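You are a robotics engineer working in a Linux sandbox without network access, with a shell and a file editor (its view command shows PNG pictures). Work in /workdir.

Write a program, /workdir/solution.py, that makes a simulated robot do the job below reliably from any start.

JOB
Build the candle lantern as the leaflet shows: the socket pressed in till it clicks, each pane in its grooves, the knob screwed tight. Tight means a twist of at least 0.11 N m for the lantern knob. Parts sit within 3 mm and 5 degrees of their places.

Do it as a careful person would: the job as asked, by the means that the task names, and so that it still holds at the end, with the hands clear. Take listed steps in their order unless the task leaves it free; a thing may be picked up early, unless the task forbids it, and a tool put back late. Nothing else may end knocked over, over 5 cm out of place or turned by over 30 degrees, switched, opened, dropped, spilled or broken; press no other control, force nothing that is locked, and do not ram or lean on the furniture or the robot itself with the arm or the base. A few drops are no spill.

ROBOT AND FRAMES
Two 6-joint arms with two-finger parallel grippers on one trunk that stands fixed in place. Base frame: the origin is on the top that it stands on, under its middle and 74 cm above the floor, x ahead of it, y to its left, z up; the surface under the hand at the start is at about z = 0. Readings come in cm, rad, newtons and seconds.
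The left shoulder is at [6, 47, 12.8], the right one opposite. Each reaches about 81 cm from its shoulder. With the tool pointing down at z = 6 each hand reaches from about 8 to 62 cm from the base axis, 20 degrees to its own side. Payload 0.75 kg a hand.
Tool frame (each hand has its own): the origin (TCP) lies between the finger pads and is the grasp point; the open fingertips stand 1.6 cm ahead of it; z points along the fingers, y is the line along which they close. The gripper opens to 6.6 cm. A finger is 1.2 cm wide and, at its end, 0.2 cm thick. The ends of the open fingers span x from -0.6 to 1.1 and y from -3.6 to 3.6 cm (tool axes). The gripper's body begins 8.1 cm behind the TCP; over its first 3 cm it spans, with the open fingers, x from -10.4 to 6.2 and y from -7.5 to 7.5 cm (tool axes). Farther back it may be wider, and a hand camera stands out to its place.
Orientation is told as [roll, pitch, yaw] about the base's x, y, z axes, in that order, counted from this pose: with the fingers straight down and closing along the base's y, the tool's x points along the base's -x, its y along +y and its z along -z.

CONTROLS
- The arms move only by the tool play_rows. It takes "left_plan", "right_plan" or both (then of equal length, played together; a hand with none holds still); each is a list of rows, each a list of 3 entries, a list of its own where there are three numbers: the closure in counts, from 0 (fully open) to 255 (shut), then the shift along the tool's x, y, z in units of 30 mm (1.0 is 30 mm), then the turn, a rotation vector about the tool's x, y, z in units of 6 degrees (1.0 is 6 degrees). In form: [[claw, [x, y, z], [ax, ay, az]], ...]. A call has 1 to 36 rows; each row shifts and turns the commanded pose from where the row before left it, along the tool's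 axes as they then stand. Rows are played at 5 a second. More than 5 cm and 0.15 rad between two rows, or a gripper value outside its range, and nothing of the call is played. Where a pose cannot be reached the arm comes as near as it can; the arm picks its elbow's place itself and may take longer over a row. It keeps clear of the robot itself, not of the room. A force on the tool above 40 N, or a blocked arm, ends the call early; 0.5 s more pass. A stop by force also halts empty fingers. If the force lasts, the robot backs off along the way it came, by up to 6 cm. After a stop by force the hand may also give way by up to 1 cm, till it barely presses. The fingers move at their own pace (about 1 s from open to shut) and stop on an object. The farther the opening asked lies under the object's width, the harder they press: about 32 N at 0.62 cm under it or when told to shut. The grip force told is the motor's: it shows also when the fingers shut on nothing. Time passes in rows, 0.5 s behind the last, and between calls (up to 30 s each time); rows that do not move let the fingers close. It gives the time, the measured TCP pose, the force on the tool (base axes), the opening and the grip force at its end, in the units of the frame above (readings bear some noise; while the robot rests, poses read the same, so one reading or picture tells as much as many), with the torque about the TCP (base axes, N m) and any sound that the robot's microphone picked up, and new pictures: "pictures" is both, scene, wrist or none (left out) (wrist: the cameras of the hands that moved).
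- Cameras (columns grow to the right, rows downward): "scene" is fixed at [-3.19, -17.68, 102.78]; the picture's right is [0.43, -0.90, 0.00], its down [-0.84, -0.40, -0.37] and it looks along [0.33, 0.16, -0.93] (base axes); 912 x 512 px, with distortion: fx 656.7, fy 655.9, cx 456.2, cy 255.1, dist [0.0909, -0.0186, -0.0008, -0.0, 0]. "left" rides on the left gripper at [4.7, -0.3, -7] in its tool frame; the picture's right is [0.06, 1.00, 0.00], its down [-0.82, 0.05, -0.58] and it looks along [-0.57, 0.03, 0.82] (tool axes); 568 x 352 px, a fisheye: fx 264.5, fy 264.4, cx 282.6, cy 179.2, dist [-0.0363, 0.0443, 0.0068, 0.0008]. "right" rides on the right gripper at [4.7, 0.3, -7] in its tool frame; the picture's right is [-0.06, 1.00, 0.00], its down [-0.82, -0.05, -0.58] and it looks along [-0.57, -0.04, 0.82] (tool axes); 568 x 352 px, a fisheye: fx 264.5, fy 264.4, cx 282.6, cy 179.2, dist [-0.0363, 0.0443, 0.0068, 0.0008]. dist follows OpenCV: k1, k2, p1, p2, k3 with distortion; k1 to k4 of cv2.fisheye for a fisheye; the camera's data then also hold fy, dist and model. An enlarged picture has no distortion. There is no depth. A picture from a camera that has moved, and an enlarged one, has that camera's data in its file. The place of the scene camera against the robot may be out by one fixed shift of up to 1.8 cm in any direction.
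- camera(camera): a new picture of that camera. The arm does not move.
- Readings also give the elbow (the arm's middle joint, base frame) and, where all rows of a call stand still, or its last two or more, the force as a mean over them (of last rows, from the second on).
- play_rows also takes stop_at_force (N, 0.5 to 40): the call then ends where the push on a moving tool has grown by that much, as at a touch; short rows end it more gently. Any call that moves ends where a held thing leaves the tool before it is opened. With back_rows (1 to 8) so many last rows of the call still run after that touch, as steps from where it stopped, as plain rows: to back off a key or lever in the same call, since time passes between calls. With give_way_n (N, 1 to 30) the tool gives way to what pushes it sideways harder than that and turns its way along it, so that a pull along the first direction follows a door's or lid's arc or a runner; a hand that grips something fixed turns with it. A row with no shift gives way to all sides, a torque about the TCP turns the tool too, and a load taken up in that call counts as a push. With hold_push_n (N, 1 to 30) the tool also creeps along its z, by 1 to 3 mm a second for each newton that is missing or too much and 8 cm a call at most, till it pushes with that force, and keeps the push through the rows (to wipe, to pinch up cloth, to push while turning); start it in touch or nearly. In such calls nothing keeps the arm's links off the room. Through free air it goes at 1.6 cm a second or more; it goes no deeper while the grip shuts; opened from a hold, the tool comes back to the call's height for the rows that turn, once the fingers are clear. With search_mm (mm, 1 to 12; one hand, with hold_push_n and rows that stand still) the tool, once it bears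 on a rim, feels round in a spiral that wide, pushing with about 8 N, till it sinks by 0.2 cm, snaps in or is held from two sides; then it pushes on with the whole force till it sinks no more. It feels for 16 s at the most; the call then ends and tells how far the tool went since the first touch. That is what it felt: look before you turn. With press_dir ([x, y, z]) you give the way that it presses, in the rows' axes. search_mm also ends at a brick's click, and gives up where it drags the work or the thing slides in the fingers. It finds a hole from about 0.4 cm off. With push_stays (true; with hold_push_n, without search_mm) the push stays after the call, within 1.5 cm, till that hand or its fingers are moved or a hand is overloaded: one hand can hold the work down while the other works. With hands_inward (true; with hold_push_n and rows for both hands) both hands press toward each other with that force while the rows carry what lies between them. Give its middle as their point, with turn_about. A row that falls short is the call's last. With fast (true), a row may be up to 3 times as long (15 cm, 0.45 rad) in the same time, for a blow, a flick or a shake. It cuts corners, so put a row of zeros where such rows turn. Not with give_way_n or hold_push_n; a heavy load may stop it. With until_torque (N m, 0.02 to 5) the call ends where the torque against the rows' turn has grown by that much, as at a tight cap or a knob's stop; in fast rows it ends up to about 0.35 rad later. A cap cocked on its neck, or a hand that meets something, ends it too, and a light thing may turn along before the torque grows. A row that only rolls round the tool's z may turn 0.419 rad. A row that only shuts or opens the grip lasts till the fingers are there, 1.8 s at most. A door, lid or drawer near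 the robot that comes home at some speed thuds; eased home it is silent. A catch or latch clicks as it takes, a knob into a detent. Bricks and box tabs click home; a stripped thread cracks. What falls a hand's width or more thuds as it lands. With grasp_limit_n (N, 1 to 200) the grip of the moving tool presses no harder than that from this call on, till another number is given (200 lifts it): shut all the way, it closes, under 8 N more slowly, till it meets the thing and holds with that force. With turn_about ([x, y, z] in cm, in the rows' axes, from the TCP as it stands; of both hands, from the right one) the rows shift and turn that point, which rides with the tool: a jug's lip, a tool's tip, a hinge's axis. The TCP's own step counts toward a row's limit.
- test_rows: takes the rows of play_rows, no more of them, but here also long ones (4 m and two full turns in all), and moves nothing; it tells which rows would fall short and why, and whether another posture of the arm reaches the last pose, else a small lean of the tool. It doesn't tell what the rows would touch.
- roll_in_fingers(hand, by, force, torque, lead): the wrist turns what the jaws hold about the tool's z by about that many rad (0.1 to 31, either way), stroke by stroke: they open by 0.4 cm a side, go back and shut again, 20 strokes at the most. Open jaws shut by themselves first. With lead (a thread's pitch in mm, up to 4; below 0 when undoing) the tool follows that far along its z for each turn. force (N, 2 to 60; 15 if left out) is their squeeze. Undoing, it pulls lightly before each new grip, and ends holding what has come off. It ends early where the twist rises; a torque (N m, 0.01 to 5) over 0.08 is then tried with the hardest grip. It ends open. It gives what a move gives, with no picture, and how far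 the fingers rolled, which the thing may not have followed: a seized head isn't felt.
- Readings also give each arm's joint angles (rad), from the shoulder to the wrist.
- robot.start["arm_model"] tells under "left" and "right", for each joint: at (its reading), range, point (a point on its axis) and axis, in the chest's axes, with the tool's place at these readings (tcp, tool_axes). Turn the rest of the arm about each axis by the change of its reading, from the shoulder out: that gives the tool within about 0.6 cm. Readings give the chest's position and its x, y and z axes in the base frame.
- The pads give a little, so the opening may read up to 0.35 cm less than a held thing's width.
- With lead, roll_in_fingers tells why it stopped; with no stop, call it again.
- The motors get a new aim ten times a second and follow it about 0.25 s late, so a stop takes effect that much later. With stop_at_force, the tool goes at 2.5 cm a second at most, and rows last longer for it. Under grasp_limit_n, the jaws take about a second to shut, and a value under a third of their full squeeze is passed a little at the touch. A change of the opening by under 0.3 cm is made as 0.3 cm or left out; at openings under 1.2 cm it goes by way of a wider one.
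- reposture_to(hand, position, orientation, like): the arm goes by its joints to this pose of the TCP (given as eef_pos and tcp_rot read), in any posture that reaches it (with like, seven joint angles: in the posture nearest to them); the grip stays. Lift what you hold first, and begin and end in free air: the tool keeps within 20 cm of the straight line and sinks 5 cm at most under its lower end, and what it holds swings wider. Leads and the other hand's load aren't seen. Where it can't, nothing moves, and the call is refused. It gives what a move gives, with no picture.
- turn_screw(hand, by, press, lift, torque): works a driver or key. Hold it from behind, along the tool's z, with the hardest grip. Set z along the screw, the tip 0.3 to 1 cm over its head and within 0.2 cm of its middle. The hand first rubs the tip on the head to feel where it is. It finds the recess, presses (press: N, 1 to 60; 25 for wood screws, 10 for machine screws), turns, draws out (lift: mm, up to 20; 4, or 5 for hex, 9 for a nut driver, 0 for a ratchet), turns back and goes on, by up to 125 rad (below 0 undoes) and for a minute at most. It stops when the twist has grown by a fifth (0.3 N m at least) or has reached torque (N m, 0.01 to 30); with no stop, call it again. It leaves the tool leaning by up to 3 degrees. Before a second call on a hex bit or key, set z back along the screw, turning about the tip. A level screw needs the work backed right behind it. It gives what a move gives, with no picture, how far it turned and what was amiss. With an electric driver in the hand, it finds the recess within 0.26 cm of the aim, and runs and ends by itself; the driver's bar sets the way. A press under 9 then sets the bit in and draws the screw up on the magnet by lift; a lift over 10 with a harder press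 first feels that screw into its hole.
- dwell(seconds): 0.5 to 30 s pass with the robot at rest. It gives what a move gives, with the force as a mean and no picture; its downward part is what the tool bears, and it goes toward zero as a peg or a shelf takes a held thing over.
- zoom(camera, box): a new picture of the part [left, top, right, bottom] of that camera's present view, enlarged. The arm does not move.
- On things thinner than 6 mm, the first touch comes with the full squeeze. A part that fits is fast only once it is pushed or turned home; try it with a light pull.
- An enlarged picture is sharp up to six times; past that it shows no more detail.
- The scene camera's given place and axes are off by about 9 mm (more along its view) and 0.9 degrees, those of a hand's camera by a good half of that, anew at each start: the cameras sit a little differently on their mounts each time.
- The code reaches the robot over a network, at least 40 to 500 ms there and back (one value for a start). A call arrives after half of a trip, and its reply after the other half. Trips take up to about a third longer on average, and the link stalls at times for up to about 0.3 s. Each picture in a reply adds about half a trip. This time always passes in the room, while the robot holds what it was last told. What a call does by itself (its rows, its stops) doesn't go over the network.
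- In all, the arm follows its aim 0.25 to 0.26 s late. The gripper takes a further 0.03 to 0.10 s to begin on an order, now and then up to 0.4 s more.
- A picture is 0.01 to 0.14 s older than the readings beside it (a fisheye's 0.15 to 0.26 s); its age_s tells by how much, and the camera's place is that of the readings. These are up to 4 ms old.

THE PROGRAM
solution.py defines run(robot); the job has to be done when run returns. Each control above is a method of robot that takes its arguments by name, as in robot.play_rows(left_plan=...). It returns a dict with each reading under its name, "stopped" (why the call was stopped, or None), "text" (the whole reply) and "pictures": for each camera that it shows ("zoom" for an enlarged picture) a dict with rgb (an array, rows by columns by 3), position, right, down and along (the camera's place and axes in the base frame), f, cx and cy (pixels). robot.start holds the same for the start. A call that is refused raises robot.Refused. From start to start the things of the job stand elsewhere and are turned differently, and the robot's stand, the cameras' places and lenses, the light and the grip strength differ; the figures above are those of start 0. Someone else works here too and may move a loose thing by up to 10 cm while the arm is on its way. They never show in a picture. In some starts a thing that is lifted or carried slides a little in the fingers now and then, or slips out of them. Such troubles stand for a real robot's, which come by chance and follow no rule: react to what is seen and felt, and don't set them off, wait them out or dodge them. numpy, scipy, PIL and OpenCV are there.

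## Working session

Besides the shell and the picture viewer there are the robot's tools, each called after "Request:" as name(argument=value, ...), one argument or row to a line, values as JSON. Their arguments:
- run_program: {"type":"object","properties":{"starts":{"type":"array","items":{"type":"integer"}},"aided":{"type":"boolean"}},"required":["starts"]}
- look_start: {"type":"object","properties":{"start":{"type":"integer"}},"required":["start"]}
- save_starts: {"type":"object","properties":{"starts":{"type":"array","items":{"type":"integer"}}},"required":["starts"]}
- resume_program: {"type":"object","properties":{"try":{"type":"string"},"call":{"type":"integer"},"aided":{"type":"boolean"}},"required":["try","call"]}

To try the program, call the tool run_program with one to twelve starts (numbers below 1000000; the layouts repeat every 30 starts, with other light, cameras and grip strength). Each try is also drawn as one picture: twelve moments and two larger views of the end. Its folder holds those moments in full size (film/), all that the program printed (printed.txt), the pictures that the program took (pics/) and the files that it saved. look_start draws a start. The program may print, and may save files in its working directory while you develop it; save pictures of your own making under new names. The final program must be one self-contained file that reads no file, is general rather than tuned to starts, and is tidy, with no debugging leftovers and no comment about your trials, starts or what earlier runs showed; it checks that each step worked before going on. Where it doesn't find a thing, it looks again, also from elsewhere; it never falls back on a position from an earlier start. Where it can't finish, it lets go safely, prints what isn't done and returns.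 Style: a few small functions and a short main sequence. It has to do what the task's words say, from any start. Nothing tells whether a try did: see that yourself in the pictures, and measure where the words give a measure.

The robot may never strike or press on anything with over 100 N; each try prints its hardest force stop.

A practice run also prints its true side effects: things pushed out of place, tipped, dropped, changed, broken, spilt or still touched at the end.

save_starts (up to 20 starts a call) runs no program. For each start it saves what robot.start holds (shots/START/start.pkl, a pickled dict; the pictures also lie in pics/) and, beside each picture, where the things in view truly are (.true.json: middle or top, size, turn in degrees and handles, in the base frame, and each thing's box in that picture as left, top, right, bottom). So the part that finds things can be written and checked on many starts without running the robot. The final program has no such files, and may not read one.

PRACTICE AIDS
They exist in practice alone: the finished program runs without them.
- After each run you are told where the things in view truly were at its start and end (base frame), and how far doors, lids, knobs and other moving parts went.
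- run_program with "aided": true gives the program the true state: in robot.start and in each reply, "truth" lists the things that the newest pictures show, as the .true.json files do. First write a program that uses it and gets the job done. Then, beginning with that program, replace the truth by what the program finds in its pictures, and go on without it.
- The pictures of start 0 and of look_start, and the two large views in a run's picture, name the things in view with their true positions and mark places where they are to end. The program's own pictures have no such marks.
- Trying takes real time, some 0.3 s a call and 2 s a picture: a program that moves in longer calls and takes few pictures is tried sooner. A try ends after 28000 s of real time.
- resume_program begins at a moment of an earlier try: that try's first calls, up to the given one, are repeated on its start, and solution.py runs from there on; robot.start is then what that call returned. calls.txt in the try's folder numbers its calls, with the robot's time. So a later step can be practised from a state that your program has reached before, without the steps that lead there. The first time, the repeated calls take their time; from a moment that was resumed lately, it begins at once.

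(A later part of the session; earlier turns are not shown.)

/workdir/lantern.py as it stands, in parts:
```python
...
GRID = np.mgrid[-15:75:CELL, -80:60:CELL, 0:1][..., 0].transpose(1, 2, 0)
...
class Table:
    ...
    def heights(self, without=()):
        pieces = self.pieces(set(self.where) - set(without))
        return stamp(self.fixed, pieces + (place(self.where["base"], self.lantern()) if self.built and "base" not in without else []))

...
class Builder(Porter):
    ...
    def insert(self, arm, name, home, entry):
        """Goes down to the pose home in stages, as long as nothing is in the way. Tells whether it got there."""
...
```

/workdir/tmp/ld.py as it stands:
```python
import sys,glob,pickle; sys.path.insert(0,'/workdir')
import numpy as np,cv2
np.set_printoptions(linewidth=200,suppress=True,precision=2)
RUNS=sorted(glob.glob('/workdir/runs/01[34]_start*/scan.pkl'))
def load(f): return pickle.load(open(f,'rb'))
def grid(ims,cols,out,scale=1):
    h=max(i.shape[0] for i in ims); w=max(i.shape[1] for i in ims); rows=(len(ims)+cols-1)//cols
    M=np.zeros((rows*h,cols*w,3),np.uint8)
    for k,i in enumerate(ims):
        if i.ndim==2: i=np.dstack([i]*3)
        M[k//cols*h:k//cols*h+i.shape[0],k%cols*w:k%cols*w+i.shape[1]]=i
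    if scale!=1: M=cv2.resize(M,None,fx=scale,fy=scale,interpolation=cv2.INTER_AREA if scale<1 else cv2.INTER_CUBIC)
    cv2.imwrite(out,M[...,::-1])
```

```bash
cd /workdir; sed -n 780,1125p lantern.py
```

```text
        """The arm and the pose of its hand on the part that suit best. All but an upright left hand cost the detour."""
        (x, y, z), tops = PARTS[name].grasp, self.tops([name])
        # On a pane the hand leans about its foot, which has to stay in sight of the camera.
        depth, leans = (z, (0, -0.1)) if name in PANES else (1, (0, -0.15, -0.3, -0.45, -0.6, 0.15, 0.3))
        grasps = [turn @ tool((0, y, z - depth), yaw, lean) @ frame((-x, 0, -depth)) for turn in turns_of(name)
                  for yaw in ((0, np.pi) if y else (QUARTER / 2,) if name == "roof" else (0,)) for lean in leans]

        def cost(arm, hold):
            G = self.where[name] @ hold
            tried = sum(abs(wrap(heading(G) - yaw)) < 0.4 for yaw in self.failed)
            return (arm.strain(G, tops, opening(name)) + 12 * norm(hold[:2, 2]) + tried + 0.5 * (arm is not self.busy)
                    + detour * (arm is not self.left or hold[2, 2] > -0.999))
        return min(((arm, hold) for arm in arms for hold in grasps), key=lambda choice: cost(*choice))

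    def pick(self, name, arm, hold):
        """Looks at a part from above and again from close by, closes the hand on it and lifts it."""
        part = PARTS[name]
        over = np.vstack(part.pieces)[:, 2].max() + 2 - part.grasp[2]
        self.failed.append(heading(self.where[name] @ hold))
        self.use(arm).grip(6.6)
        side, height = (4.6, 10) if name in PANES else (0, 11 if part.sides == 4 else 6)
        arm.travel(arm.drawn_in(raised(self.where[name] @ hold @ frame((0, side, 0)), height), 59))
        self.measure(arm, name)
        arm.grip(opening(name))
        arm.land(raised(self.where[name] @ hold, over), 0.1)
        if name in LOOSE:
            self.measure(arm, name, 0)
        take(arm, name, self.where[name], hold)
        self.source, self.failed = (name, self.where.pop(name)), []
        arm.move(raised(arm.T, 2.2), 1)

    def carry(self, name, choose, deliver):
        """Picks a part up and delivers it, trying again after each mishap."""
        for tries_left in range(9, -1, -1):
            grasp = None if self.busy.load else choose()
            try:
                if grasp:
                    self.pick(name, *grasp)
                return deliver(self.busy)
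            except Trouble as trouble:
                print(f"{name}: {trouble}")
                if not tries_left:
                    raise
                self.recover(self.busy, name)

    def recover(self, arm, name):
        """Rises clear; a part that is not in the hand is looked for."""
        if not holds(arm, name):
            let_go(arm, name)
        arm.move(arm.drawn_in(raised(arm.T, 3), 59.5), trust=0)
        if not arm.load and name in LOOSE:
            self.where.setdefault(name, on_table(arm.T))
            self.find_again(arm, name)
        elif not arm.load and name not in self.where:
            self.where[name] = self.source[1]

    def spot(self, name, arms, need, reserved=(), loose=0.5, steady=0.0):
        """The place that these arms reach best with that much room around it; loose parts count by the weight given."""
        cost = norm(GRID - self.where.get(name, arms[0].T)[:3, 3]) / 200 + np.maximum(need + 10 - norm(GRID), 0) / 2
        for arm in arms:
            reach = norm(GRID[..., :2] - arm.shoulder[:2])
            cost = cost + np.maximum(abs(reach - 36) - 7, 0) ** 2 / 60 + 5 * np.maximum(reach - 54, 0)
            cost = cost + steady * np.maximum(abs(reach - 29) - 3, 0)
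        for weight, without in ((4, LOOSE), (loose, [name])):
            taken = self.heights(without) > 0
            for other in list(reserved) + [self.site] * (self.site is not None):
                taken |= norm(GRID - other[:3, 3]) < 8
            cost = cost + weight * np.maximum(need - room(taken), 0)
        cost = cost + 2 * np.maximum(10.5 - room(self.heights(LOOSE[1:]) > 7.5), 0)
        return frame(GRID[np.unravel_index(cost.argmin(), cost.shape)])

    def vacate(self, spot, need, keep):
        """Clears the loose parts from around a spot, all but one."""
        for name in LOOSE:
            loose = name != keep and name in self.where and name not in self.built
            if loose and norm(self.where[name][:2, 3] - spot[:2, 3]) < need + radius(name) - 1.5:
                self.shift(name, self.arms, lambda arm: self.spot(name, [arm], radius(name) + 3.5, [spot], 4))

    def shift(self, name, arms, target, turns=None):
        """Carries a part to another place on the table."""
        self.carry(name, lambda: self.best_grasp(name, arms), lambda arm: self.set_down(arm, name, target(arm), turns))

    def set_down(self, arm, name, spot, turns=None):
        tops = self.tops()
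        goal = min((spot @ turn @ inv(arm.held) for turn in turns or turns_of("socket")),
                   key=lambda G: arm.strain(G, tops, opening(name)))
        arm.travel(raised(goal, 2.5))
        arm.move(raised(goal, -0.3), 1, trust=0)
        if not holds(arm, name):
            raise Trouble("the hand is empty")
        self.where[name] = on_table(arm.T @ arm.held)
        let_go(arm, name)
        arm.move(raised(arm.T, 4))

    def put_back(self, arm):
        name, spot = self.source
        self.set_down(arm, name, spot, turns_of(name))

    def bring(self, name):
        """Gets a part to where the left hand can take it straight from above, and gives that grasp."""
        if name not in LOOSE:
            return self.best_grasp(name, [self.left], 5)
        for detour in (8, 30, 100):
            arm, hold = self.best_grasp(name, self.arms, detour)
            if arm is self.left and hold[2, 2] < -0.999:
                return arm, hold
            dock = self.spot(name, [self.left] + [arm] * (arm is self.right), radius(name) + 3)
            self.vacate(dock, radius(name) + 3, name)
            self.shift(name, [arm], lambda arm: dock)
        raise Trouble(f"the {name} could not be brought over")

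    def withdraw(self):
        """Puts back what is still held and takes the hand away."""
        try:
            if self.busy.load:
                self.put_back(self.busy)
            self.busy.park()
        except (Trouble, self.busy.robot.Refused) as trouble:
            print(f"The hand is not parked: {trouble}.")


# ---------------------------------------------------------------- building

# How a part may have slid and swung in the fingers.
SLIDES = [frame((x, 0, z + 1), rot([0, a, 0])) @ frame((0, 0, -1)) for x in (0, -0.3, 0.3, -0.6, 0.6) for z in (0, -0.35, 0.35)
          for a in (0, -0.05, 0.05, -0.1, 0.1, -0.17, 0.17)]


class Builder(Porter):
    """Puts the lantern together with the left hand."""

    def set_base(self):
        site = self.spot("base", [self.left], 11.5, [self.spot("crown", self.arms, 11, loose=0)], steady=0.5)
        self.site = site @ spin(self.left.bearing(site) + QUARTER / 2)
        self.vacate(self.site, 12, "base")
        self.carry("base", lambda: self.bring("base"), lambda arm: self.set_down(arm, "base", self.site, turns_of("base")))
        self.built["base"] = np.eye(4)

    def landmarks(self):
        """The pieces by which the lantern is told, and their tone."""
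        names = ["roof"] if "roof" in self.built else [name for name in self.built if PARTS[name].tone == BLUE]
        return self.lantern(names), PARTS[names[0]].tone

    def sight(self, arm, again=False):
        """Notes the pose of the lantern as the hand's camera sees it; if again, it has been seen just before."""
        was, (pieces, tone) = self.where["base"], self.landmarks()
        view = arm.look(place(was, pieces[-4:] if "crown" in self.built else pieces[:1] if len(self.built) < 7 else pieces))
        spread = [0.3, 0.3, 0.05, 0.001, 0.001, 0.001] if again else [0.5, 0.5, 0.3, 0.003, 0.003, 0.05]
        hidden = place(arm.T, arm.load) + (place(was, self.lantern(PANES)) if arm.load and "pane 4" in self.built and tone == BLUE else [])
        T, match, seen = max((fit(view, pieces, tone, was, spread, reach, hidden=hidden) for reach in (0, 2)), key=lambda f: f[1])
        if match < 0.5 or abs(T[2, 3] - was[2, 3]) > 1:
            self.find_lantern(arm)
            raise Trouble("the lantern is not where it was")
        self.where["base"] = arm.level(T, again)
        view.camera = self.where["base"] @ inv(T) @ view.camera
        view.hidden = place(arm.T, fingers(arm.gap))
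        return view

    def find_lantern(self, arm):
        """Looks for the lantern from higher up, from both sides."""
        was, found = self.where["base"], []
        guesses = [was] + [frame((x, y, 0)) @ was for x in range(-9, 10, 3) for y in range(-9, 10, 3)]
        for side in (-7, 7):
            arm.travel(arm.drawn_in(tool(was[:3, 3] + (0, 0, 31), heading(arm.T)) @ frame((0, side, 0))))
            found.append(best_fit(arm.look(), *self.landmarks(), guesses, [1, 1, 0.3, 0.01, 0.01, 0.1], reach=2,
                                  turns=np.arange(-5, 6) * 0.12, hidden=place(arm.T, arm.load)))
        T, match, seen = max(found, key=lambda f: f[1] * f[2])
        if match > 0.5:
            self.where["base"] = on_table(T)

    def inspect(self, arm, name):
        """Finds how the part truly sits in the hand."""
        view = View(arm.look(place(arm.T, arm.load)).picture, arm.eye, fingers(arm.gap))
        behind = place(inv(arm.T) @ self.where["base"], self.lantern()) if PARTS[name].tone in (BLUE, PALE) else ()
        T, match, seen = best_fit(view, arm.load, PARTS[name].tone, SLIDES, [0.3, 0.04, 0.3, 0.01, 0.03, 0.01], hidden=behind,
                                  merit=lambda T: name in PANES and ending(view, apply(T, arm.load[0])))
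        return T if match > 0.4 else np.eye(4)

    def line_up(self, arm, name, seat, entry):
        """Brings the held part to just over its seat. Gives the seat, turned as it suits the hand."""
        part = PARTS[name]
        if part.sides == 24:
            hold_as(arm, name, arm.held @ spin(QUARTER / 2 - heading(frame(R=DOWN) @ arm.held)))
        tops, aside = self.tops(["base"]), ASIDE.get(name, -4)

        def goal(height, aside=0.0, turn=np.eye(4)):
            G = raised(self.where["base"] @ seat @ turn @ inv(arm.held), height)
            return G @ frame((0, aside if (inv(G) @ self.where["base"])[1, 3] > -1 else -aside, 0))

        def cost(turn):
            beside = goal(entry + 2, aside, turn)
            return arm.strain(goal(0, 0, turn), tops) + arm.strain(beside, tops) + norm(offset(beside, arm.T)[:2]) / 20
        seat = seat @ min(turns_of("base" if part.sides == 24 else name), key=cost)
        arm.travel(goal(entry + 2, aside))
        hold_as(arm, name, self.inspect(arm, name) @ arm.held)
        if name in LOOSE and np.vstack(arm.load)[:, 2].min() > 1.2:
            self.put_back(arm)
            raise Trouble(f"the {name} has slid to the fingertips")
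        self.sight(arm)
        arm.land(goal(entry + 1, 3.5 if part.sides == 4 else 0), 0.4)
        self.sight(arm, again=True)
        return seat

    def insert(self, arm, name, home, entry):
        """Goes down to the pose home in stages, as long as nothing is in the way. Tells whether it got there."""
        limit = arm.push + 4

        def blocked(height):
            above = arm.T[2, 3] - home[2, 3]
            return above > max(height + 0.36, 0.45) or (height > 0.45 and arm.push > limit)
        arm.land(raised(home, entry + 0.4), limit=limit)
        if arm.push > limit or arm.misplaced(home) > 0.13:
            return False
        arm.sink(home[2, 3] + entry - 0.7)
        if blocked(entry - 0.7):
            return False
        for height in np.arange(entry - 1.6, 0.4, -1.6):
            arm.move(raised(home, height), 0.6, trust=0)
            if blocked(height):
                return False
        arm.move(raised(home, -0.15 if name in PANES else -0.5), 0.6, trust=0)
        return arm.T[2, 3] - home[2, 3] < (0.45 if name == "socket" else 0.3) and holds(arm, name)

    def lies_flat(self, arm, name, seat):
        """Tells whether a part lies level on its seat, with no corner standing proud."""
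        part, home = PARTS[name], self.where["base"] @ seat
        T, match, seen = fit(arm.look(place(home, part.pieces)), part.pieces, part.tone, home, [0.5, 0.5, 0.5, 0.05, 0.05, 0.05], 1)
        corners = np.vstack(part.pieces)
        return match > 0.4 and norm(T[:2, 2]) < 0.04 and (apply(T, corners) - apply(home, corners))[:, 2].max() < 0.4

    def put(self, arm, name, seat, entry):
        """Sets the held part into the lantern and lets go. If it does not sit, it is lifted out again."""
        seat = self.line_up(arm, name, seat, entry)
        home = self.where["base"] @ seat @ inv(arm.held)
        sits = self.insert(arm, name, home, entry)
        if sits:
            if name == "knob":
                self.screw(arm, self.where["base"] @ seat)
            let_go(arm, name)
            left = arm.T
            arm.move(arm.drawn_in(raised(left, 8 if PARTS[name].sides == 4 else 4), 59.5))
            if PARTS[name].sides == 4 and not self.lies_flat(arm, name, seat):
                arm.land(raised(left, 2), 0.1)
                take(arm, name, left @ arm.held, inv(arm.held))
                sits = False
        if not sits:
            arm.move(raised(home, entry + 1), 1, trust=0)
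            raise Trouble(f"the {name} does not go in")
        return seat

    def press_socket(self):
        """Presses on the socket's floor with the shut fingers, harder each time, till it clicks."""
        arm = self.left
        self.sight(arm, again=True)
        floor = tool(self.where["base"][:3, 3] + (0, 0, 3), heading(arm.T)) @ frame((-0.25, 0, 0))
        arm.grip(0)
        arm.land(raised(floor, 2.8), 0.1)
        for depth in (0.6, 1.1, 1.6, 2.1):
            if "snap" not in arm.heard:
                arm.move(raised(floor, -depth), 0.6, trust=0)
        arm.move(raised(floor, 5))
        if "snap" not in arm.heard:
            raise Trouble("the socket did not click")

    def screw(self, arm, seat):
        """Runs the knob down its stud till the twist is met twice over. The hand drifts, so it is centred every few strokes."""
        centred = tool(seat[:3, 3] + PARTS["knob"].grasp, heading(arm.T))
        above, rolled, tight = arm.joints([raised(centred, 1.2)]), 0, 0
        for _ in range(16):
            arm.read(arm.robot.roll_in_fingers(hand=arm.name, by=7.5, force=15, torque=0.16, lead=1))
            arm.aim, rolled, stopped = arm.q, rolled + arm.reply["fingers rolled"], str(arm.reply["stopped"])
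            tight = tight + 1 if "torque asked for" in stopped else 0
            let_go(arm, "knob")
            arm.follow(above)
            if tight >= 2 and rolled > 25 and (tight == 4 or self.lies_flat(arm, "roof", self.built["roof"])):
                return
            if tight == 4 or "nothing" in stopped:
                break
            arm.land(raised(centred, -min(rolled / 63, 0.6)), 0.07)
        raise Trouble("the knob did not come tight")

    def leans(self, arm):
        """Looks at the lantern from above. Gives how far the top of each post is off its place, in the post's axes."""
        arm.grip(6.6)
        arm.travel(arm.drawn_in(tool(self.where["base"][:3, 3] + (0, 0, 22), heading(arm.T))))
        view, leans = self.sight(arm), {}
        for name in POSTS:
            seat, others = self.where["base"] @ self.built[name], self.lantern({"base", *POSTS} - {name})
            T, match, seen = fit(view, PARTS[name].pieces, BLUE, seat, [0.01, 0.01, 0.01, 0.03, 0.03, 0.01],
                                 hidden=place(self.where["base"], others))
            leans[name] = apply(inv(seat) @ T, (0, 0, 10))[:2] * (match > 0.5)
        return leans

    def pinch(self, arm, name, yaw):
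        """Closes the hand on the top of a post, which sets it upright, and lets go."""
        def goal(height):
            return self.where["base"] @ self.built[name] @ tool((0, 0, 11 + height), yaw) @ frame((-0.25, 0, 0))
        tops = self.tops(["base"])
        yaw = min((yaw, yaw + np.pi), key=lambda yaw: arm.strain(self.where["base"] @ self.built[name] @ tool((0, 0, 11), yaw), tops))
        arm.travel(goal(3))
        self.sight(arm)
        arm.land(goal(1.2), 0.4)
        self.sight(arm, again=True)
        arm.grip(opening(name))
        arm.land(goal(0))
        arm.grip(0)
        let_go(arm, name)
        arm.move(goal(4))

    def true_up(self):
        """A pane may leave a post leaning outward, where neither the next pane nor the crown would meet it."""
        for _ in range(5):
            try:
                name, lean = max(self.leans(self.left).items(), key=lambda item: abs(item[1]).max())
                if abs(lean).max() < 0.08:
                    return
                self.pinch(self.left, name, QUARTER * (abs(lean[0]) > abs(lean[1])))
            except Trouble as trouble:
                print(f"posts: {trouble}")

    def install(self, name, seat, entry):
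        seat = self.carry(name, lambda: self.bring(name), lambda arm: self.put(arm, name, seat, entry))
        if name == "socket":
            self.press_socket()
        self.built[name] = seat
        if name in POSTS[-1:] + PANES:
            self.true_up()
        if name == "knob" and not self.lies_flat(self.left, "roof", self.built["roof"]):
            del self.built["roof"]
            raise Trouble("the roof has come off its seat")


def run(robot):
    builder = Builder(robot)
    try:
        builder.explore()
        builder.set_base()
        for step in STEPS:
            builder.install(*step)
        print("The lantern is built.")
    except (Trouble, robot.Refused) as trouble:
        print(f"Stopped: {trouble}. Not done:", ", ".join(name for name, *_ in STEPS if name not in builder.built))
    builder.withdraw()
```

```bash
cd /workdir; cat devrun.py; cat tmp/sum.py; cat tmp/ov.py; ls runs | tail -20
```

```text
"""dev hooks: logs fits, landings; saves overlays"""
import lantern as m, numpy as np, cv2, os, pickle, sys, traceback
np.set_printoptions(precision=2,suppress=True,linewidth=200)
os.makedirs('ov',exist_ok=True); LOG=open('log.txt','w'); N=[0]; CALL=[0]; TIME=[0]
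def log(*a): print('%3d %4.0f'%(CALL[0],TIME[0]),*a,file=LOG,flush=True)
class Rb:
    def __init__(s,r): s.r=r; s.start=r.start
    def __getattr__(s,k):
        f=getattr(s.r,k)
        if not callable(f): return f
        def g(**kw):
            r=f(**kw); CALL[0]+=1; TIME[0]=r.get('time',TIME[0])
            if 'out of reach' in r.get('text',''): log('SHORT',[l for l in r['text'].split('\n') if 'out of reach' in l])
            if r.get('stopped'): log('STOPPED',k,r['stopped'])
            if k not in('play_rows','zoom','camera') or any(x in kw for x in('hold_push_n','until_torque')): log('TEXT',k,r.get('left_eef_pos'),' | '.join(l for l in r['text'].split('\n') if not l.startswith(('left_','right_','chest','time'))))
            else:
                for l in r['text'].split('\n'):
                    if any(w in l.lower() for w in('sound','click','thud','heard','crack')): log('SOUND',l)
            return r
        return g
_fit=m.fit; _best=m.best_fit
def record(fr,view,pieces,tone,T,spread,a,k,G,match,seen):
    who=fr.f_code.co_name
    N[0]+=1; d=m.offset(G,T); nm=fr.f_locals.get('name','')
    log('fit#%d'%N[0],who,nm,'p',G[:3,3],'d',d[:3],np.degrees(d[3:]),'match %.2f seen %.2f f %.0f'%(match,seen,view.picture['f']))
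    im=(255*(view.picture['rgb']/255.)**.65).astype(np.uint8)
    for u in view.outline(m.place(G,pieces),view.mask(view.hidden+list(k.get('hidden',())),4))[1][::2]: cv2.circle(im,tuple((u*8).round().astype(int)),8,(255,0,0),-1,cv2.LINE_AA,3)
    cv2.putText(im,'%d %s %s'%(N[0],who,nm),(5,20),0,.7,(255,255,0),2); cv2.imwrite('ov/%03d.jpg'%N[0],im[...,::-1],[1,92])
    pickle.dump((who,nm,CALL[0],{x:y for x,y in view.picture.items() if x!='rgb'},cv2.imencode('.png',view.picture['rgb'])[1],view.camera,view.hidden,pieces,tone,T,spread,a,k,G),open('ov/%03d.pkl'%N[0],'wb'))
def fit(view,pieces,tone,T,spread,*a,**k):
    r=_fit(view,pieces,tone,T,spread,*a,**k); fr=sys._getframe(1)
    if fr.f_code.co_name not in('sightings','weakest','best_fit','<listcomp>','<genexpr>'): record(fr,view,pieces,tone,T,spread,a,k,*r)
    return r
def best_fit(view,pieces,tone,guesses,spread,**k):
    r=_best(view,pieces,tone,guesses,spread,**k); k.pop('merit',0); record(sys._getframe(1),view,pieces,tone,guesses[0],spread,(),k,*r); return r
m.fit=fit; m.best_fit=best_fit
def wrapm(cls,name,after):
    f=getattr(cls,name)
    def g(*a,**k):
        c=CALL[0]; r=f(*a,**k); after(r,CALL[0]-c,*a,**k); return r
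    setattr(cls,name,g)
wrapm(m.Arm,'land',lambda r,n,s,goal,*a,**k: log(' land',s.name,'n',n,'miss %.3f'%s.misplaced(goal),'dz %.2f'%(s.T[2,3]-goal[2,3])))
wrapm(m.Arm,'grip',lambda r,n,s,gap: gap==0 and log(' grip',s.name,s.gap,s.reply[s.name+'_finger_force'],s.T[:3,3]))
wrapm(m.Arm,'level',lambda r,n,s,T,*a,**k: log(' lean',s.name,np.degrees(s.lean)))
wrapm(m.Arm,'move',lambda r,n,s,goal,*a,**k: k.get('trust',1)==0 and log(' push',s.name,'miss',m.offset(s.T,goal)[:3],'F',s.reply[s.name+'_wrist_force']))
wrapm(m.Table,'recognise',lambda r,n,s,*a: log('where',{k:T[:2,3].round(1).tolist() for k,T in s.where.items()}))
def save(t,tag):
    rb=t.left.robot
    for a in t.arms: a.robot=None
    pickle.dump(t,open('state_%s.pkl'%tag.replace(' ',''),'wb')); log('SAVED',tag,'call',CALL[0])
    for a in t.arms: a.robot=rb
def restore(robot,run,tag):
    import glob
    t=pickle.load(open(glob.glob('/workdir/runs/%s*/state_%s.pkl'%(run,tag.replace(' ','')))[0],'rb'))
    for a in t.arms: a.robot=robot
    t.__class__=m.Builder
    return t

def _chart(r,n,s,shots): pickle.dump([(v.picture,v.camera,v.hidden) for v in (a.view(p,q) for a,p,q in shots)],open('survey.pkl','wb'))
wrapm(m.Table,'chart',_chart)
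_ins=m.Builder.insert
def insert(s,arm,name,home,entry):
    r=_ins(s,arm,name,home,entry); log('DEPTH' if r else 'MISSED','%.2f'%(arm.T[2,3]-home[2,3]),'off %.2f'%arm.misplaced(home)); return r
m.Builder.insert=insert
_inst=m.Builder.install
def install(s,name,*a):
    save(s,name); _inst(s,name,*a)
m.Builder.install=install
_rec=m.Porter.recover
def recover(s,arm,name):
    log('TROUBLE',name,repr(sys.exc_info()[1]),arm.name,arm.T[:3,3],arm.gap); save(s,'trouble%d'%CALL[0]); _rec(s,arm,name)
m.Porter.recover=recover
_pick=m.Porter.pick
def pick(s,name,arm,hold):
    log('PICK',name,arm.name,s.where[name][:3,3]); _pick(s,name,arm,hold)
m.Porter.pick=pick
def dev(robot,main=None):
    import time; t0=time.time(); rb=Rb(robot); rb.Refused=robot.Refused
    try: (main or m.run)(rb)
    except Exception: log(traceback.format_exc()); print(traceback.format_exc()[-600:])
    log('END real %.0f cpu %.0f'%(time.time()-t0,time.process_time()))
_sink=m.Arm.sink
def sink(s,z):
    T=s.T; t0=np.array(s.reply[s.name+'_torque']); log(' free',s.push); _sink(s,z)
    log(' sink dz %.2f'%(s.T[2,3]-z),'F',s.reply[s.name+'_wrist_force'],'turn',1000*m.rotvec(m.inv(T)@s.T),'tq',(np.array(s.reply[s.name+'_torque'])-t0)@T[:3,:3])
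m.Arm.sink=sink
wrapm(m.Builder,'lies_flat',lambda r,n,s,arm,name,seat: log('FLAT',name,r))
wrapm(m.Builder,'leans',lambda r,n,s,arm: log('LEANS',' '.join('%+.2f,%+.2f'%tuple(v) for v in r.values())))
_pinch=m.Builder.pinch
def pinch(s,arm,name,yaw):
    log('PINCH',name,yaw); _pinch(s,arm,name,yaw)
m.Builder.pinch=pinch
_mr=m.Table.measure_rack
def mr(s,rack,side=0):
    was=s.where[rack]; res=[]
    def f(*a,**k):
        r=_fit(*a,**k)
        if len(a[1])>1: res.append((r,a,k))
        return r
    m.fit=f
    try: _mr(s,rack,side)
    finally:
        m.fit=fit
        if res:
            log('RACK',rack,'was',was[:2,3],'now',s.where[rack][:2,3],'%.1f'%np.degrees(m.heading(s.where[rack])),' '.join('%.2f'%(r[0][1]*r[0][2]) for r in res))
            r,a,k=max(res,key=lambda r:r[0][1]*r[0][2]); record(sys._getframe(0),a[0],a[1],a[2],a[3],a[4],a[5:],k,*r)
m.Table.measure_rack=mr

_sg=m.Builder.sight
def sight(s,arm,again=False):
    res=[]
    def f(*a,**k):
        r=_fit(*a,**k); res.append((r,a,k))
        if len(res)==2:
            q,a,k=max(res,key=lambda r:r[0][1]); record(FR,a[0],a[1],a[2],a[3],a[4],a[5:],k,*q); m.fit=fit
        return r
    FR=sys._getframe(0); m.fit=f
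    try: return _sg(s,arm,again)
    finally: m.fit=fit
m.Builder.sight=sight
import sys,glob,re
for d in sorted(glob.glob('/workdir/runs/%s*'%sys.argv[1])):
    o=[];nm=''
    for l in open(d+'/log.txt'):
        w=l.split()
        if len(w)<3: continue
        if w[2]=='PICK':
            nm=w[3]+(w[4] if w[4].isdigit() else ''); o.append('|'+nm[:4]+nm[4:][-1:]*nm[-1].isdigit()+('R' if ' right ' in l else ''))
        elif w[2]=='DEPTH': o.append(w[3])
        elif w[2]=='MISSED': o.append('MISS@%s(%s,%s)'%(w[0],w[3],w[5]))
        elif w[2]=='TROUBLE': o.append('!!@%s '%w[0]+re.sub(r'\s+',' ',l[l.index("(")+1:].strip()))
        elif w[2]=='FLAT': o.append('flat' if w[-1]=='True' else 'NOTFLAT')
        elif w[2]=='LEANS': o.append('L%.2f'%max(abs(float(x)) for y in w[3:] for x in y.split(',')))
        elif w[2]=='PINCH': o.append('PINCH'+w[4])
        elif w[2]=='BREAK': o.append('B'+w[3])
        elif w[2]=='SOUND': o.append(w[-1])
        elif w[2]=='TEXT' and 'rolled' in l: o.append('r'+l.split('rolled: ')[1][:4]+('S' if 'stopped' in l else ''))
        elif w[2]=='STOPPED' and 'left the tool' not in l and 'torque asked' not in l: o.append('STOP@%s %s'%(w[0],' '.join(w[3:16])))
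        elif w[2]=='END' or 'Traceback' in l: o.append(l.strip())
    print(d[14:],' '.join(o))
import sys,glob; sys.path.insert(0,'/workdir/tmp')
from ld import *
d=sorted(glob.glob('/workdir/runs/*'+sys.argv[1]+'*'))[-1]; ids=[]
for a in sys.argv[4:]:
    ids+=list(range(int(a.split('-')[0]),int(a.split('-')[-1])+1))
grid([cv2.imread(d+'/ov/%03d.jpg'%i)[...,::-1] for i in ids],int(sys.argv[2]),'/workdir/tmp/a.png',float(sys.argv[3]))
048_start89
048_start90
048_start91
048_start92
048_start93
048_start94
048_start95
048_start96
048_start97
048_start98
049_start100
049_start101
049_start102
049_start103
049_start104
049_start105
049_start106
049_start127
049_start157
049_start99
```

```bash
cd /workdir; python tmp/sum.py 049; echo; grep -n "" runs/049_start102/log.txt | sed -n '/45[0-3] /,$p' | tail -60 | cut -c1-220
```

```text
049_start100 |sock |base |sock snap -0.23 |cand -0.13 |post1 -0.13 |post2 -0.15 |post3 -0.12 |post4 -0.09 L0.03 |pane1 -0.01 L0.03 |pane2 -0.03 L0.04 |pane3 -0.02 L0.04 |pane4 -0.03 L0.03 |crowR |crow 0.09 flat |roofR |roof 0.07 flat |cowlR |cowl -0.05 |knobR |knob -0.18 r7.50 r7.50 r7.50 r7.50 r7.50 r2.98S r0.14S flat flat 528 1269 END real 1851 cpu 72
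049_start101 |cand |base |sock snap -0.11 |cand -0.11 |post1 -0.21 |post2 -0.16 |post3 -0.17 |post4 -0.07 L0.01 |pane1 -0.01 L0.03 |pane2 -0.04 L0.02 |pane3 -0.04 L0.01 |pane4 -0.05 L0.01 |crowR |crow 0.04 flat |roofR |roof 0.01 flat |cowlR |cowl -0.06 |knobR |knob -0.06 r7.50 r7.50 r7.50 r7.50 r7.50 r2.74S r0.61S NOTFLAT r0.76S NOTFLAT r0.22S NOTFLAT 545 1230 END real 1866 cpu 77
049_start102 |cand |base |sockR |sock snap -0.20 |cand -0.16 |post1 0.00 |post2 -0.13 |post3 -0.14 |post4 -0.12 L0.02 |pane1 -0.03 L0.02 |pane2 -0.03 L0.02 |pane3 -0.03 L0.02 |pane4 -0.07 L0.01 |crowR |crow -0.13 flat |roofR |roof 0.02 flat |cowlR |cowl !!@453 'a part slipped from the fingers') left [17.31 3.91 14.08] 0.0 |cowl !!@461 'the cowl is not where it was') left [19.22 0.37 8.34] 6.6 |cowl !!@469 'the cowl is not where it was') left [19.2 0.41 8.29] 6.6 |cowl !!@477 'the cowl is not where it was') left [19.05 0.41 8.41] 6.6 |cowl !!@485 'the cowl is not where it was') left [19. 0.56 8.43] 6.6 |cowl !!@493 'the cowl is not where it was') left [18.72 0.32 8.39] 6.6 |cowl !!@501 'the cowl is not where it was') left [19.03 0.55 8.23] 6.6 |cowl !!@509 'the cowl is not where it was') left [18.93 0.68 8.31] 6.6 |cowl !!@517 'the cowl is not where it was') left [18.92 0.32 8.39] 6.6 |cowl 526  980 END real 1209 cpu 73
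049_start103 |base |sock snap -0.25 |cand |cand -0.14 |post1 -0.15 |post2 -0.14 |post3 -0.10 |post4 -0.06 L0.03 |pane1 0.01 L0.02 |pane2 -0.00 L0.02 |pane3 0.02 L0.02 |pane4 -0.04 L0.01 |crowR |crow 0.05 flat |roofR |roof -0.01 flat |cowlR |cowl -0.11 |knobR |knob !!@482 'the knob is not where it was') left [14.73 0.09 6.99] 6.61 |knob -0.05 r7.50 r7.50 r7.50 r7.50 r7.50 r3.28S r0.59S flat flat 549 1254 END real 1758 cpu 77
049_start104 |cand |baseR |base |sock snap -0.17 |cand -0.13 |post1 -0.13 |post2 -0.13 |post3 -0.14 |post4 -0.13 L0.02 |pane1 0.00 L0.02 |pane2 -0.07 L0.03 |pane3 0.03 L0.01 |pane4 -0.01 L0.03 |crowR |crow -0.13 flat |roofR !!@389 'a part slipped from the fingers') right [ 35.33 -54.03 13.5 ] 0.0 |roofR |roof -0.02 flat |cowlR |cowl !!@459 'a part slipped from the fingers') left [15.38 -0.82 12.19] 0.0 |cowl -0.10 |knobR |knob -0.10 r7.50 r7.50 r7.50 r7.50 r7.50 r0.66S r0.45S flat flat 568 1429 END real 1846 cpu 80
049_start105 |sock |base |sock snap -0.10 |cand -0.08 |post1 -0.10 |post2 -0.11 |post3 -0.11 |post4 -0.11 L0.02 |pane1 -0.04 L0.02 |pane2 0.00 L0.01 |pane3 -0.09 L0.14 PINCH3 L0.01 |pane4 0.04 L0.01 |crowR |crow -0.10 flat |roofR |roof 0.06 flat |cowlR |cowl -0.14 |knobR |knob -0.08 r7.50 r7.50 r7.50 r7.50 r7.50 r0.68S r0.0 S flat flat 535 1145 END real 1724 cpu 74
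049_start106 |sock |cand |baseR |base |sock snap -0.18 |cand -0.10 |post1 -0.13 |post2 -0.16 |post3 -0.18 |post4 0.17 L0.02 |pane1 -0.04 L0.02 |pane2 -0.05 L0.01 |pane3 -0.04 L0.02 |pane4 -0.06 L0.03 |crowR |crow -0.08 flat |roofR |roof 0.06 flat |cowlR |cowl -0.07 |knobR |knob -0.04 r7.50 r7.50 r7.50 r7.50 r7.50 r1.83S r0.50S flat flat 555 1300 END real 1887 cpu 77
049_start127 |sock |baseR |base |sock snap -0.09 |candR |cand -0.10 |post1 -0.08 |post2 -0.08 |post3 -0.10 |post4 -0.11 L0.02 |pane1 -0.02 L0.02 |pane2 -0.01 L0.02 |pane3 0.04 L0.01 |pane4 0.01 L0.05 |crowR |crow -0.09 flat |roofR |roof 0.05 flat |cowlR |cowl -0.12 |knobR |knob -0.06 r7.50 r7.50 r7.50 r7.50 r7.50 r3.08S r0.14S flat flat 548 1230 END real 1704 cpu 76
049_start157 |sock |baseR |base |sock snap -0.16 |candR |cand -0.10 |post1 0.03 |post2 -0.13 |post3 -0.16 |post4 -0.06 L0.02 |pane1 -0.10 L0.03 |pane2 0.24 L0.02 |pane3 -0.13 L0.02 |pane4 0.24 L0.02 |crowR |crow -0.21 flat |roofR |roof -0.07 flat |cowlR |cowl -0.10 |knobR |knob -0.01 r7.50 r7.50 r7.50 r7.50 r7.50 r2.12S r0.36S NOTFLAT r0.48S NOTFLAT r0.48S NOTFLAT 605 1404 END real 1897 cpu 80
049_start99 |base |sock snap -0.16 |cand -0.10 |post1 -0.14 |post2 -0.15 |post3 -0.13 |post4 -0.10 L0.02 |pane1 -0.02 L0.01 |pane2 -0.06 L0.02 |pane3 -0.03 L0.01 |pane4 0.01 L0.02 |crow -0.01 flat |roofR |roof 0.00 flat |cowlR |cowl -0.10 |knobR |knob -0.08 r7.50 r7.50 r7.50 r7.50 r7.50 r0.48S r0.14S flat flat 504 1211 END real 1666 cpu 74

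354:450  852  push left miss [0.1  0.04 0.08] F [0.5, 0.4, 2.8]
355:451  854  grip left 1.58 29.8 [16.37 -0.17  3.25]
356:453  858 STOPPED play_rows stopped in row 7 (left hand): the held thing left the tool; the commanded pose is now the measured one
357:453  858 TROUBLE cowl Trouble('a part slipped from the fingers') left [17.31  3.91 14.08] 0.0
358:453  858 SAVED trouble453 call 453
359:455  860  push left miss [-0.05  0.01 -0.17] F [0.6, -0.7, -2.3]
360:458  863 PICK cowl left [18.94  0.46  0.  ]
361:461  868 fit#115 measure cowl p [19.23  0.36  0.71] d [ 0.29 -0.09  0.71] [-0.02 -0.05 -0.  ] match 0.23 seen 1.00 f 886
362:461  868 TROUBLE cowl Trouble('the cowl is not where it was') left [19.22  0.37  8.34] 6.6
363:461  868 SAVED trouble461 call 461
364:463  870  push left miss [ 0.03 -0.   -0.23] F [0.4, -1.1, -2.5]
365:466  874 PICK cowl left [19.02  0.48  0.  ]
366:469  878 fit#116 measure cowl p [19.2   0.6   1.25] d [0.19 0.11 1.25] [-0.01 -0.09  0.01] match 0.30 seen 1.00 f 885
367:469  878 TROUBLE cowl Trouble('the cowl is not where it was') left [19.2   0.41  8.29] 6.6
368:469  878 SAVED trouble469 call 469
369:471  881  push left miss [ 0.04 -0.11 -0.11] F [-0.1, -1.2, -2.5]
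370:474  885 PICK cowl left [19.01  0.53  0.  ]
371:477  889 fit#117 measure cowl p [19.02  0.2   0.34] d [ 0.   -0.32  0.34] [-0.01 -0.02 -0.  ] match 0.21 seen 1.00 f 892
372:477  889 TROUBLE cowl Trouble('the cowl is not where it was') left [19.05  0.41  8.41] 6.6
373:477  889 SAVED trouble477 call 477
374:479  891  push left miss [ 0.04 -0.04 -0.17] F [-0.3, 0.2, -3.1]
375:482  895 PICK cowl left [18.99  0.52  0.  ]
376:485  901 fit#118 measure cowl p [19.25  0.45  0.35] d [ 0.26 -0.08  0.35] [-0.01  0.   -0.01] match 0.17 seen 1.00 f 892
377:485  901 TROUBLE cowl Trouble('the cowl is not where it was') left [19.    0.56  8.43] 6.6
378:485  901 SAVED trouble485 call 485
379:487  903  push left miss [ 0.12 -0.13 -0.26] F [0.4, -0.4, -2.5]
380:490  909 PICK cowl left [18.98  0.52  0.  ]
381:493  914 fit#119 measure cowl p [18.74  0.47  0.58] d [-0.24 -0.05  0.58] [ 0.01 -0.02 -0.  ] match 0.20 seen 1.00 f 879
382:493  914 TROUBLE cowl Trouble('the cowl is not where it was') left [18.72  0.32  8.39] 6.6
383:493  914 SAVED trouble493 call 493
384:495  917  push left miss [ 0.02 -0.1  -0.17] F [-0.2, -2.3, -2.6]
385:498  923 PICK cowl left [19.   0.5  0. ]
386:501  930 fit#120 measure cowl p [19.08  0.73  1.54] d [0.08 0.23 1.54] [-0.03 -0.06 -0.  ] match 0.30 seen 1.00 f 894
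387:501  930 TROUBLE cowl Trouble('the cowl is not where it was') left [19.03  0.55  8.23] 6.6
388:501  930 SAVED trouble501 call 501
389:503  933  push left miss [ 0.02 -0.05 -0.08] F [0.2, -1.3, -2.3]
390:506  941 PICK cowl left [19.02  0.5   0.  ]
391:509  948 fit#121 measure cowl p [18.64  0.58  0.69] d [-0.38  0.08  0.69] [ 0.01 -0.03  0.  ] match 0.21 seen 1.00 f 898
392:509  948 TROUBLE cowl Trouble('the cowl is not where it was') left [18.93  0.68  8.31] 6.6
393:509  948 SAVED trouble509 call 509
394:511  951  push left miss [ 0.03 -0.07 -0.17] F [0.3, -0.3, -2.6]
395:514  958 PICK cowl left [19.02  0.5   0.  ]
396:517  962 fit#122 measure cowl p [19.11  0.41  0.27] d [ 0.09 -0.09  0.27] [ 0.01 -0.    0.01] match 0.14 seen 1.00 f 889
397:517  962 TROUBLE cowl Trouble('the cowl is not where it was') left [18.92  0.32  8.39] 6.6
398:517  962 SAVED trouble517 call 517
399:519  965  push left miss [ 0.11 -0.07 -0.2 ] F [0.7, -0.9, -3.1]
400:522  968 PICK cowl left [19.    0.54  0.  ]
401:525  972 fit#123 measure cowl p [19.04  0.32  1.01] d [ 0.04 -0.22  1.01] [-0.08 -0.    0.01] match 0.26 seen 1.00 f 896
402:526  980 END real 1209 cpu 73
```

```bash
cd /workdir; tail -32 runs/049_start157/log.txt | cut -c1-420; ls runs/049_start102 | head -50
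```

```text
543 1091  free 1.6
544 1092  sink dz 0.54 F [-0.3, -0.7, 15.7] turn [  0.18 -12.09   0.53] tq [-0.04  0.01 -0.01]
545 1094  push left miss [-0.01 -0.01  0.49] F [-0.9, 2.7, 13.9]
545 1094 DEPTH -0.01 off 0.05
546 1124 TEXT roll_in_fingers [5.8, 24.05, 19.42] fingers rolled: 7.505 | strokes: 4
549 1129  land left n 1 miss 0.053 dz -0.35
550 1160 TEXT roll_in_fingers [6.01, 24.54, 19.24] fingers rolled: 7.505 | strokes: 4
555 1170  land left n 3 miss 0.038 dz 0.02
556 1201 TEXT roll_in_fingers [6.06, 24.6, 19.48] fingers rolled: 7.505 | strokes: 4
562 1213  land left n 4 miss 0.079 dz 0.05
563 1243 TEXT roll_in_fingers [6.22, 24.65, 19.44] fingers rolled: 7.505 | strokes: 4
569 1255  land left n 4 miss 0.077 dz 0.04
570 1286 TEXT roll_in_fingers [6.05, 24.58, 19.31] fingers rolled: 7.505 | strokes: 4
575 1296  land left n 3 miss 0.080 dz -0.01
576 1313 STOPPED roll_in_fingers the twist at the wrist rose to the torque asked for
576 1313 TEXT roll_in_fingers [6.27, 24.42, 19.16] fingers rolled: 2.129 | strokes: 3 | stopped: the twist at the wrist rose to the torque asked for
582 1325  land left n 4 miss 0.002 dz -0.04
583 1340 STOPPED roll_in_fingers the twist at the wrist rose to the torque asked for
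583 1340 TEXT roll_in_fingers [6.31, 24.49, 19.29] fingers rolled: 0.367 | strokes: 2 | stopped: the twist at the wrist rose to the torque asked for
586 1343 fit#127 lies_flat roof p [ 6.68 25.36 10.81] d [ 0.59  0.84 -0.26] [-1.29  0.16  3.27] match 0.04 seen 0.99 f 427
586 1343 FLAT roof False
588 1347  land left n 2 miss 0.012 dz 0.18
589 1362 STOPPED roll_in_fingers the twist at the wrist rose to the torque asked for
589 1362 TEXT roll_in_fingers [6.28, 24.48, 19.39] fingers rolled: 0.489 | strokes: 2 | stopped: the twist at the wrist rose to the torque asked for
592 1366 fit#128 lies_flat roof p [ 6.53 25.42 10.87] d [ 0.44  0.9  -0.2 ] [-0.14  0.83  2.87] match 0.04 seen 0.98 f 427
592 1366 FLAT roof False
598 1378  land left n 6 miss 0.049 dz 0.02
599 1393 STOPPED roll_in_fingers the twist at the wrist rose to the torque asked for
599 1393 TEXT roll_in_fingers [6.28, 24.54, 19.3] fingers rolled: 0.489 | strokes: 2 | stopped: the twist at the wrist rose to the torque asked for
604 1398 fit#129 lies_flat roof p [ 6.65 24.55 11.11] d [0.56 0.03 0.04] [-0.78 -1.36 -1.03] match 0.03 seen 1.00 f 500
604 1398 FLAT roof False
605 1404 END real 1897 cpu 80
calls.txt
film
film.png
log.txt
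ov
pics
printed.txt
solution.py
state_candle.pkl
state_cowl.pkl
state_crown.pkl
state_pane1.pkl
state_pane2.pkl
state_pane3.pkl
state_pane4.pkl
state_post1.pkl
state_post2.pkl
state_post3.pkl
state_post4.pkl
state_roof.pkl
state_socket.pkl
state_trouble453.pkl
state_trouble461.pkl
state_trouble469.pkl
state_trouble477.pkl
state_trouble485.pkl
state_trouble493.pkl
state_trouble501.pkl
state_trouble509.pkl
state_trouble517.pkl
survey.pkl
```

```bash
cd /workdir; python tmp/ov.py 049_start102 3 0.7 113-118; cp tmp/a.png tmp/b.png; python tmp/ov.py 049_start157 3 0.7 124-129; grep -n "fit#11[0-4]" runs/049_start102/log.txt | cut -c1-200
```

```text
340:428  806 fit#110 lies_flat roof p [ 7.42 19.63 11.6 ] d [0.05 0.08 0.01] [-0.11  0.41  0.08] match 1.00 seen 1.00 f 473
344:432  816 fit#111 measure cowl p [ 30.55 -22.84   0.27] d [-1.4   0.56  0.27] [-0.23 -0.08 -0.  ] match 0.71 seen 1.00 f 886
346:435  820 fit#112 measure cowl p [ 30.57 -22.82   0.28] d [0.02 0.03 0.  ] [-0.19 -0.22 -0.01] match 0.74 seen 0.88 f 761
351:446  847 fit#113 measure cowl p [16.17  0.03  0.68] d [ 0.55 -0.22  0.68] [ 0.2  -0.11  0.  ] match 0.85 seen 1.00 f 902
353:449  851 fit#114 measure cowl p [16.22  0.03  0.76] d [0.05 0.01 0.08] [-0.08 -0.12 -0.  ] match 0.87 seen 0.86 f 808
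```

View /workdir/tmp/b.png

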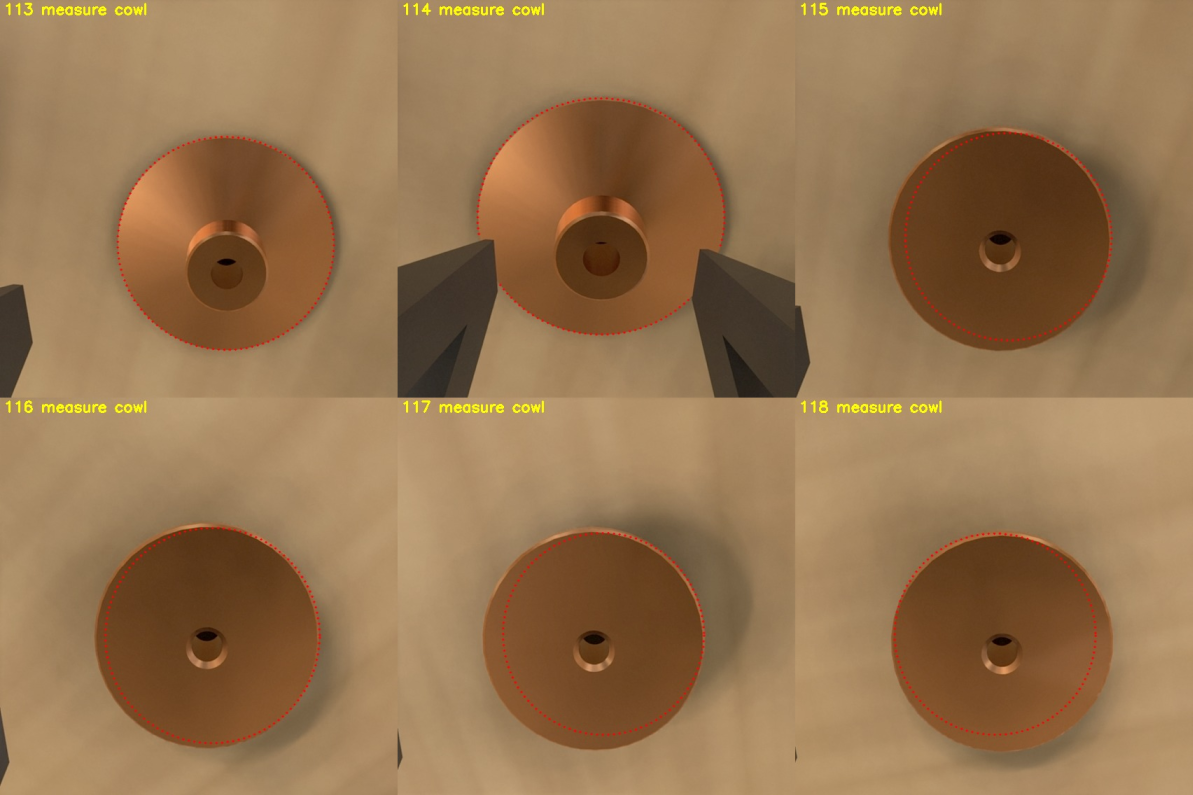

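View /workdir/tmp/a.png

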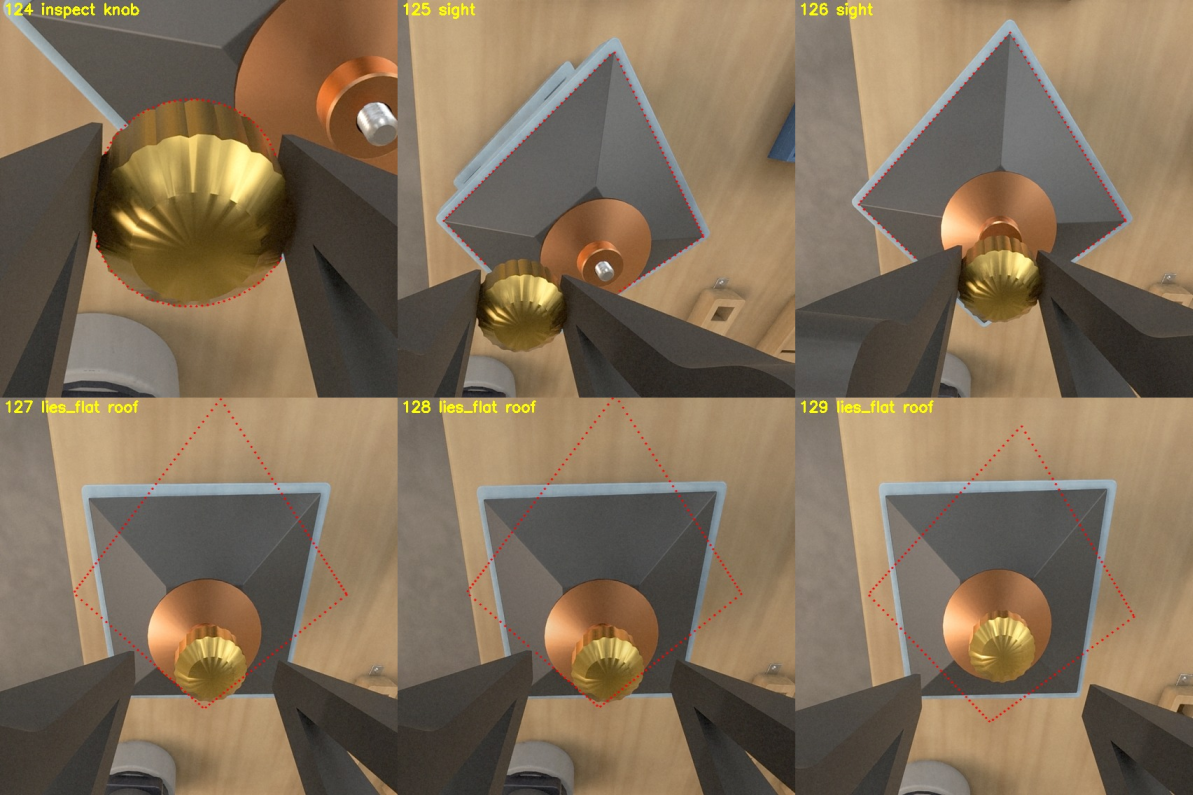

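```bash
cd /workdir
grep -H "TROUBLE.*slipped" runs/0[3-4]*/log.txt | sed 's/Trouble(.*fingers.)//; s/runs\///; s/\/log.txt//' | cut -c1-120; ls -d runs/0[34]* | wc -l
```

```text
034_start62: 78  160 TROUBLE socket  right [21.39  9.71  5.  ] 0.0
034_start62:415  780 TROUBLE roof  right [ 22.22 -37.25  18.25] 0.0
038_start70: 74  171 TROUBLE base  left [ 4.61 22.42 12.22] 0.0
038_start70:391  812 TROUBLE roof  right [21.36 -4.73 12.77] 0.0
040_start72:428  810 TROUBLE roof  left [21.21 -0.35  6.8 ] 0.5
040_start74:342  649 TROUBLE crown  right [ 19.28 -24.83  11.34] 0.0
044_start74: 31  681 TROUBLE crown  right [ 19.33 -25.01  11.51] 0.0
044_start74:125  858 TROUBLE cowl  right [15.99 -0.93  4.5 ] 0.0
045_start78:470  912 TROUBLE cowl  left [ 9.57 16.47 22.28] 0.0
045_start80:498  979 TROUBLE roof  right [ 27.12 -34.57  13.  ] 0.0
045_start87:432  826 TROUBLE cowl  left [10.61 14.6  20.48] 0.0
045_start88: 75  165 TROUBLE base  left [17.42  1.15 14.04] 0.0
045_start88:474  911 TROUBLE cowl  left [14.9  -1.18 14.83] 0.0
048_start92: 75  183 TROUBLE socket  right [21.19  9.44  4.94] 0.0
049_start102:453  858 TROUBLE cowl  left [17.31  3.91 14.08] 0.0
049_start104:389  870 TROUBLE roof  right [ 35.33 -54.03  13.5 ] 0.0
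049_start104:459 1022 TROUBLE cowl  left [15.38 -0.82 12.19] 0.0
88
```

```bash
cd /workdir; cat > tmp/hm.py <<'E'
import sys,glob,pickle; sys.path.insert(0,'/workdir'); sys.path.insert(0,'/workdir/tmp')
import lantern as m, numpy as np, cv2
from ld import grid
ims=[]
for d in sorted(glob.glob('/workdir/runs/04[89]*'))[:18]:
    try: t=pickle.load(open(d+'/state_cowl.pkl','rb'))
    except Exception as e: continue
    h=t.heights(); im=cv2.applyColorMap(np.uint8(np.clip(h*12,0,255)),cv2.COLORMAP_JET); im[h==0]=255
    for a in t.arms:
        c=((a.shoulder[:2]-m.GRID[0,0,:2])/m.CELL)[::-1].astype(int); cv2.circle(im,tuple(map(int,c)),6,(0,0,0),-1); cv2.circle(im,tuple(map(int,c)),84,(0,0,0),1)
    im=np.ascontiguousarray(im[::-1,::-1]); cv2.putText(im,d[-8:],(5,15),0,.5,(255,255,255),1); ims.append(im[...,::-1])
grid(ims,4,'/workdir/tmp/a.png',1.0)
np.set_printoptions(precision=2,suppress=True)
print(t.left.limits, t.left.axes, t.left.points, t.left.q0, t.left.T0)
E
python tmp/hm.py
```

```text
[[-3.05  3.05]
 [-1.82  1.22]
 [ 0.03  3.11]
 [-3.05  3.05]
 [-1.83  2.2 ]
 [-3.05  3.05]] [[ 0.    0.   -1.  ]
 [ 0.83  0.56  0.  ]
 [ 0.83  0.56  0.  ]
 [-0.54  0.79 -0.29]
 [ 0.83  0.56 -0.  ]
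 [ 0.01 -0.02  1.  ]] [[ 6.02 46.98  8.01]
 [ 6.02 46.98 12.81]
 [19.03 27.83 32.8 ]
 [29.81 11.98 38.51]
 [35.2   4.06 41.36]
 [35.08  4.22 30.89]] [0.97 0.66 0.62 0.   1.88 0.97] [[-1.    0.01 -0.01 34.99]
 [ 0.01  1.    0.02  4.37]
 [ 0.01  0.02 -1.   21.39]
 [ 0.    0.    0.    1.  ]]
```

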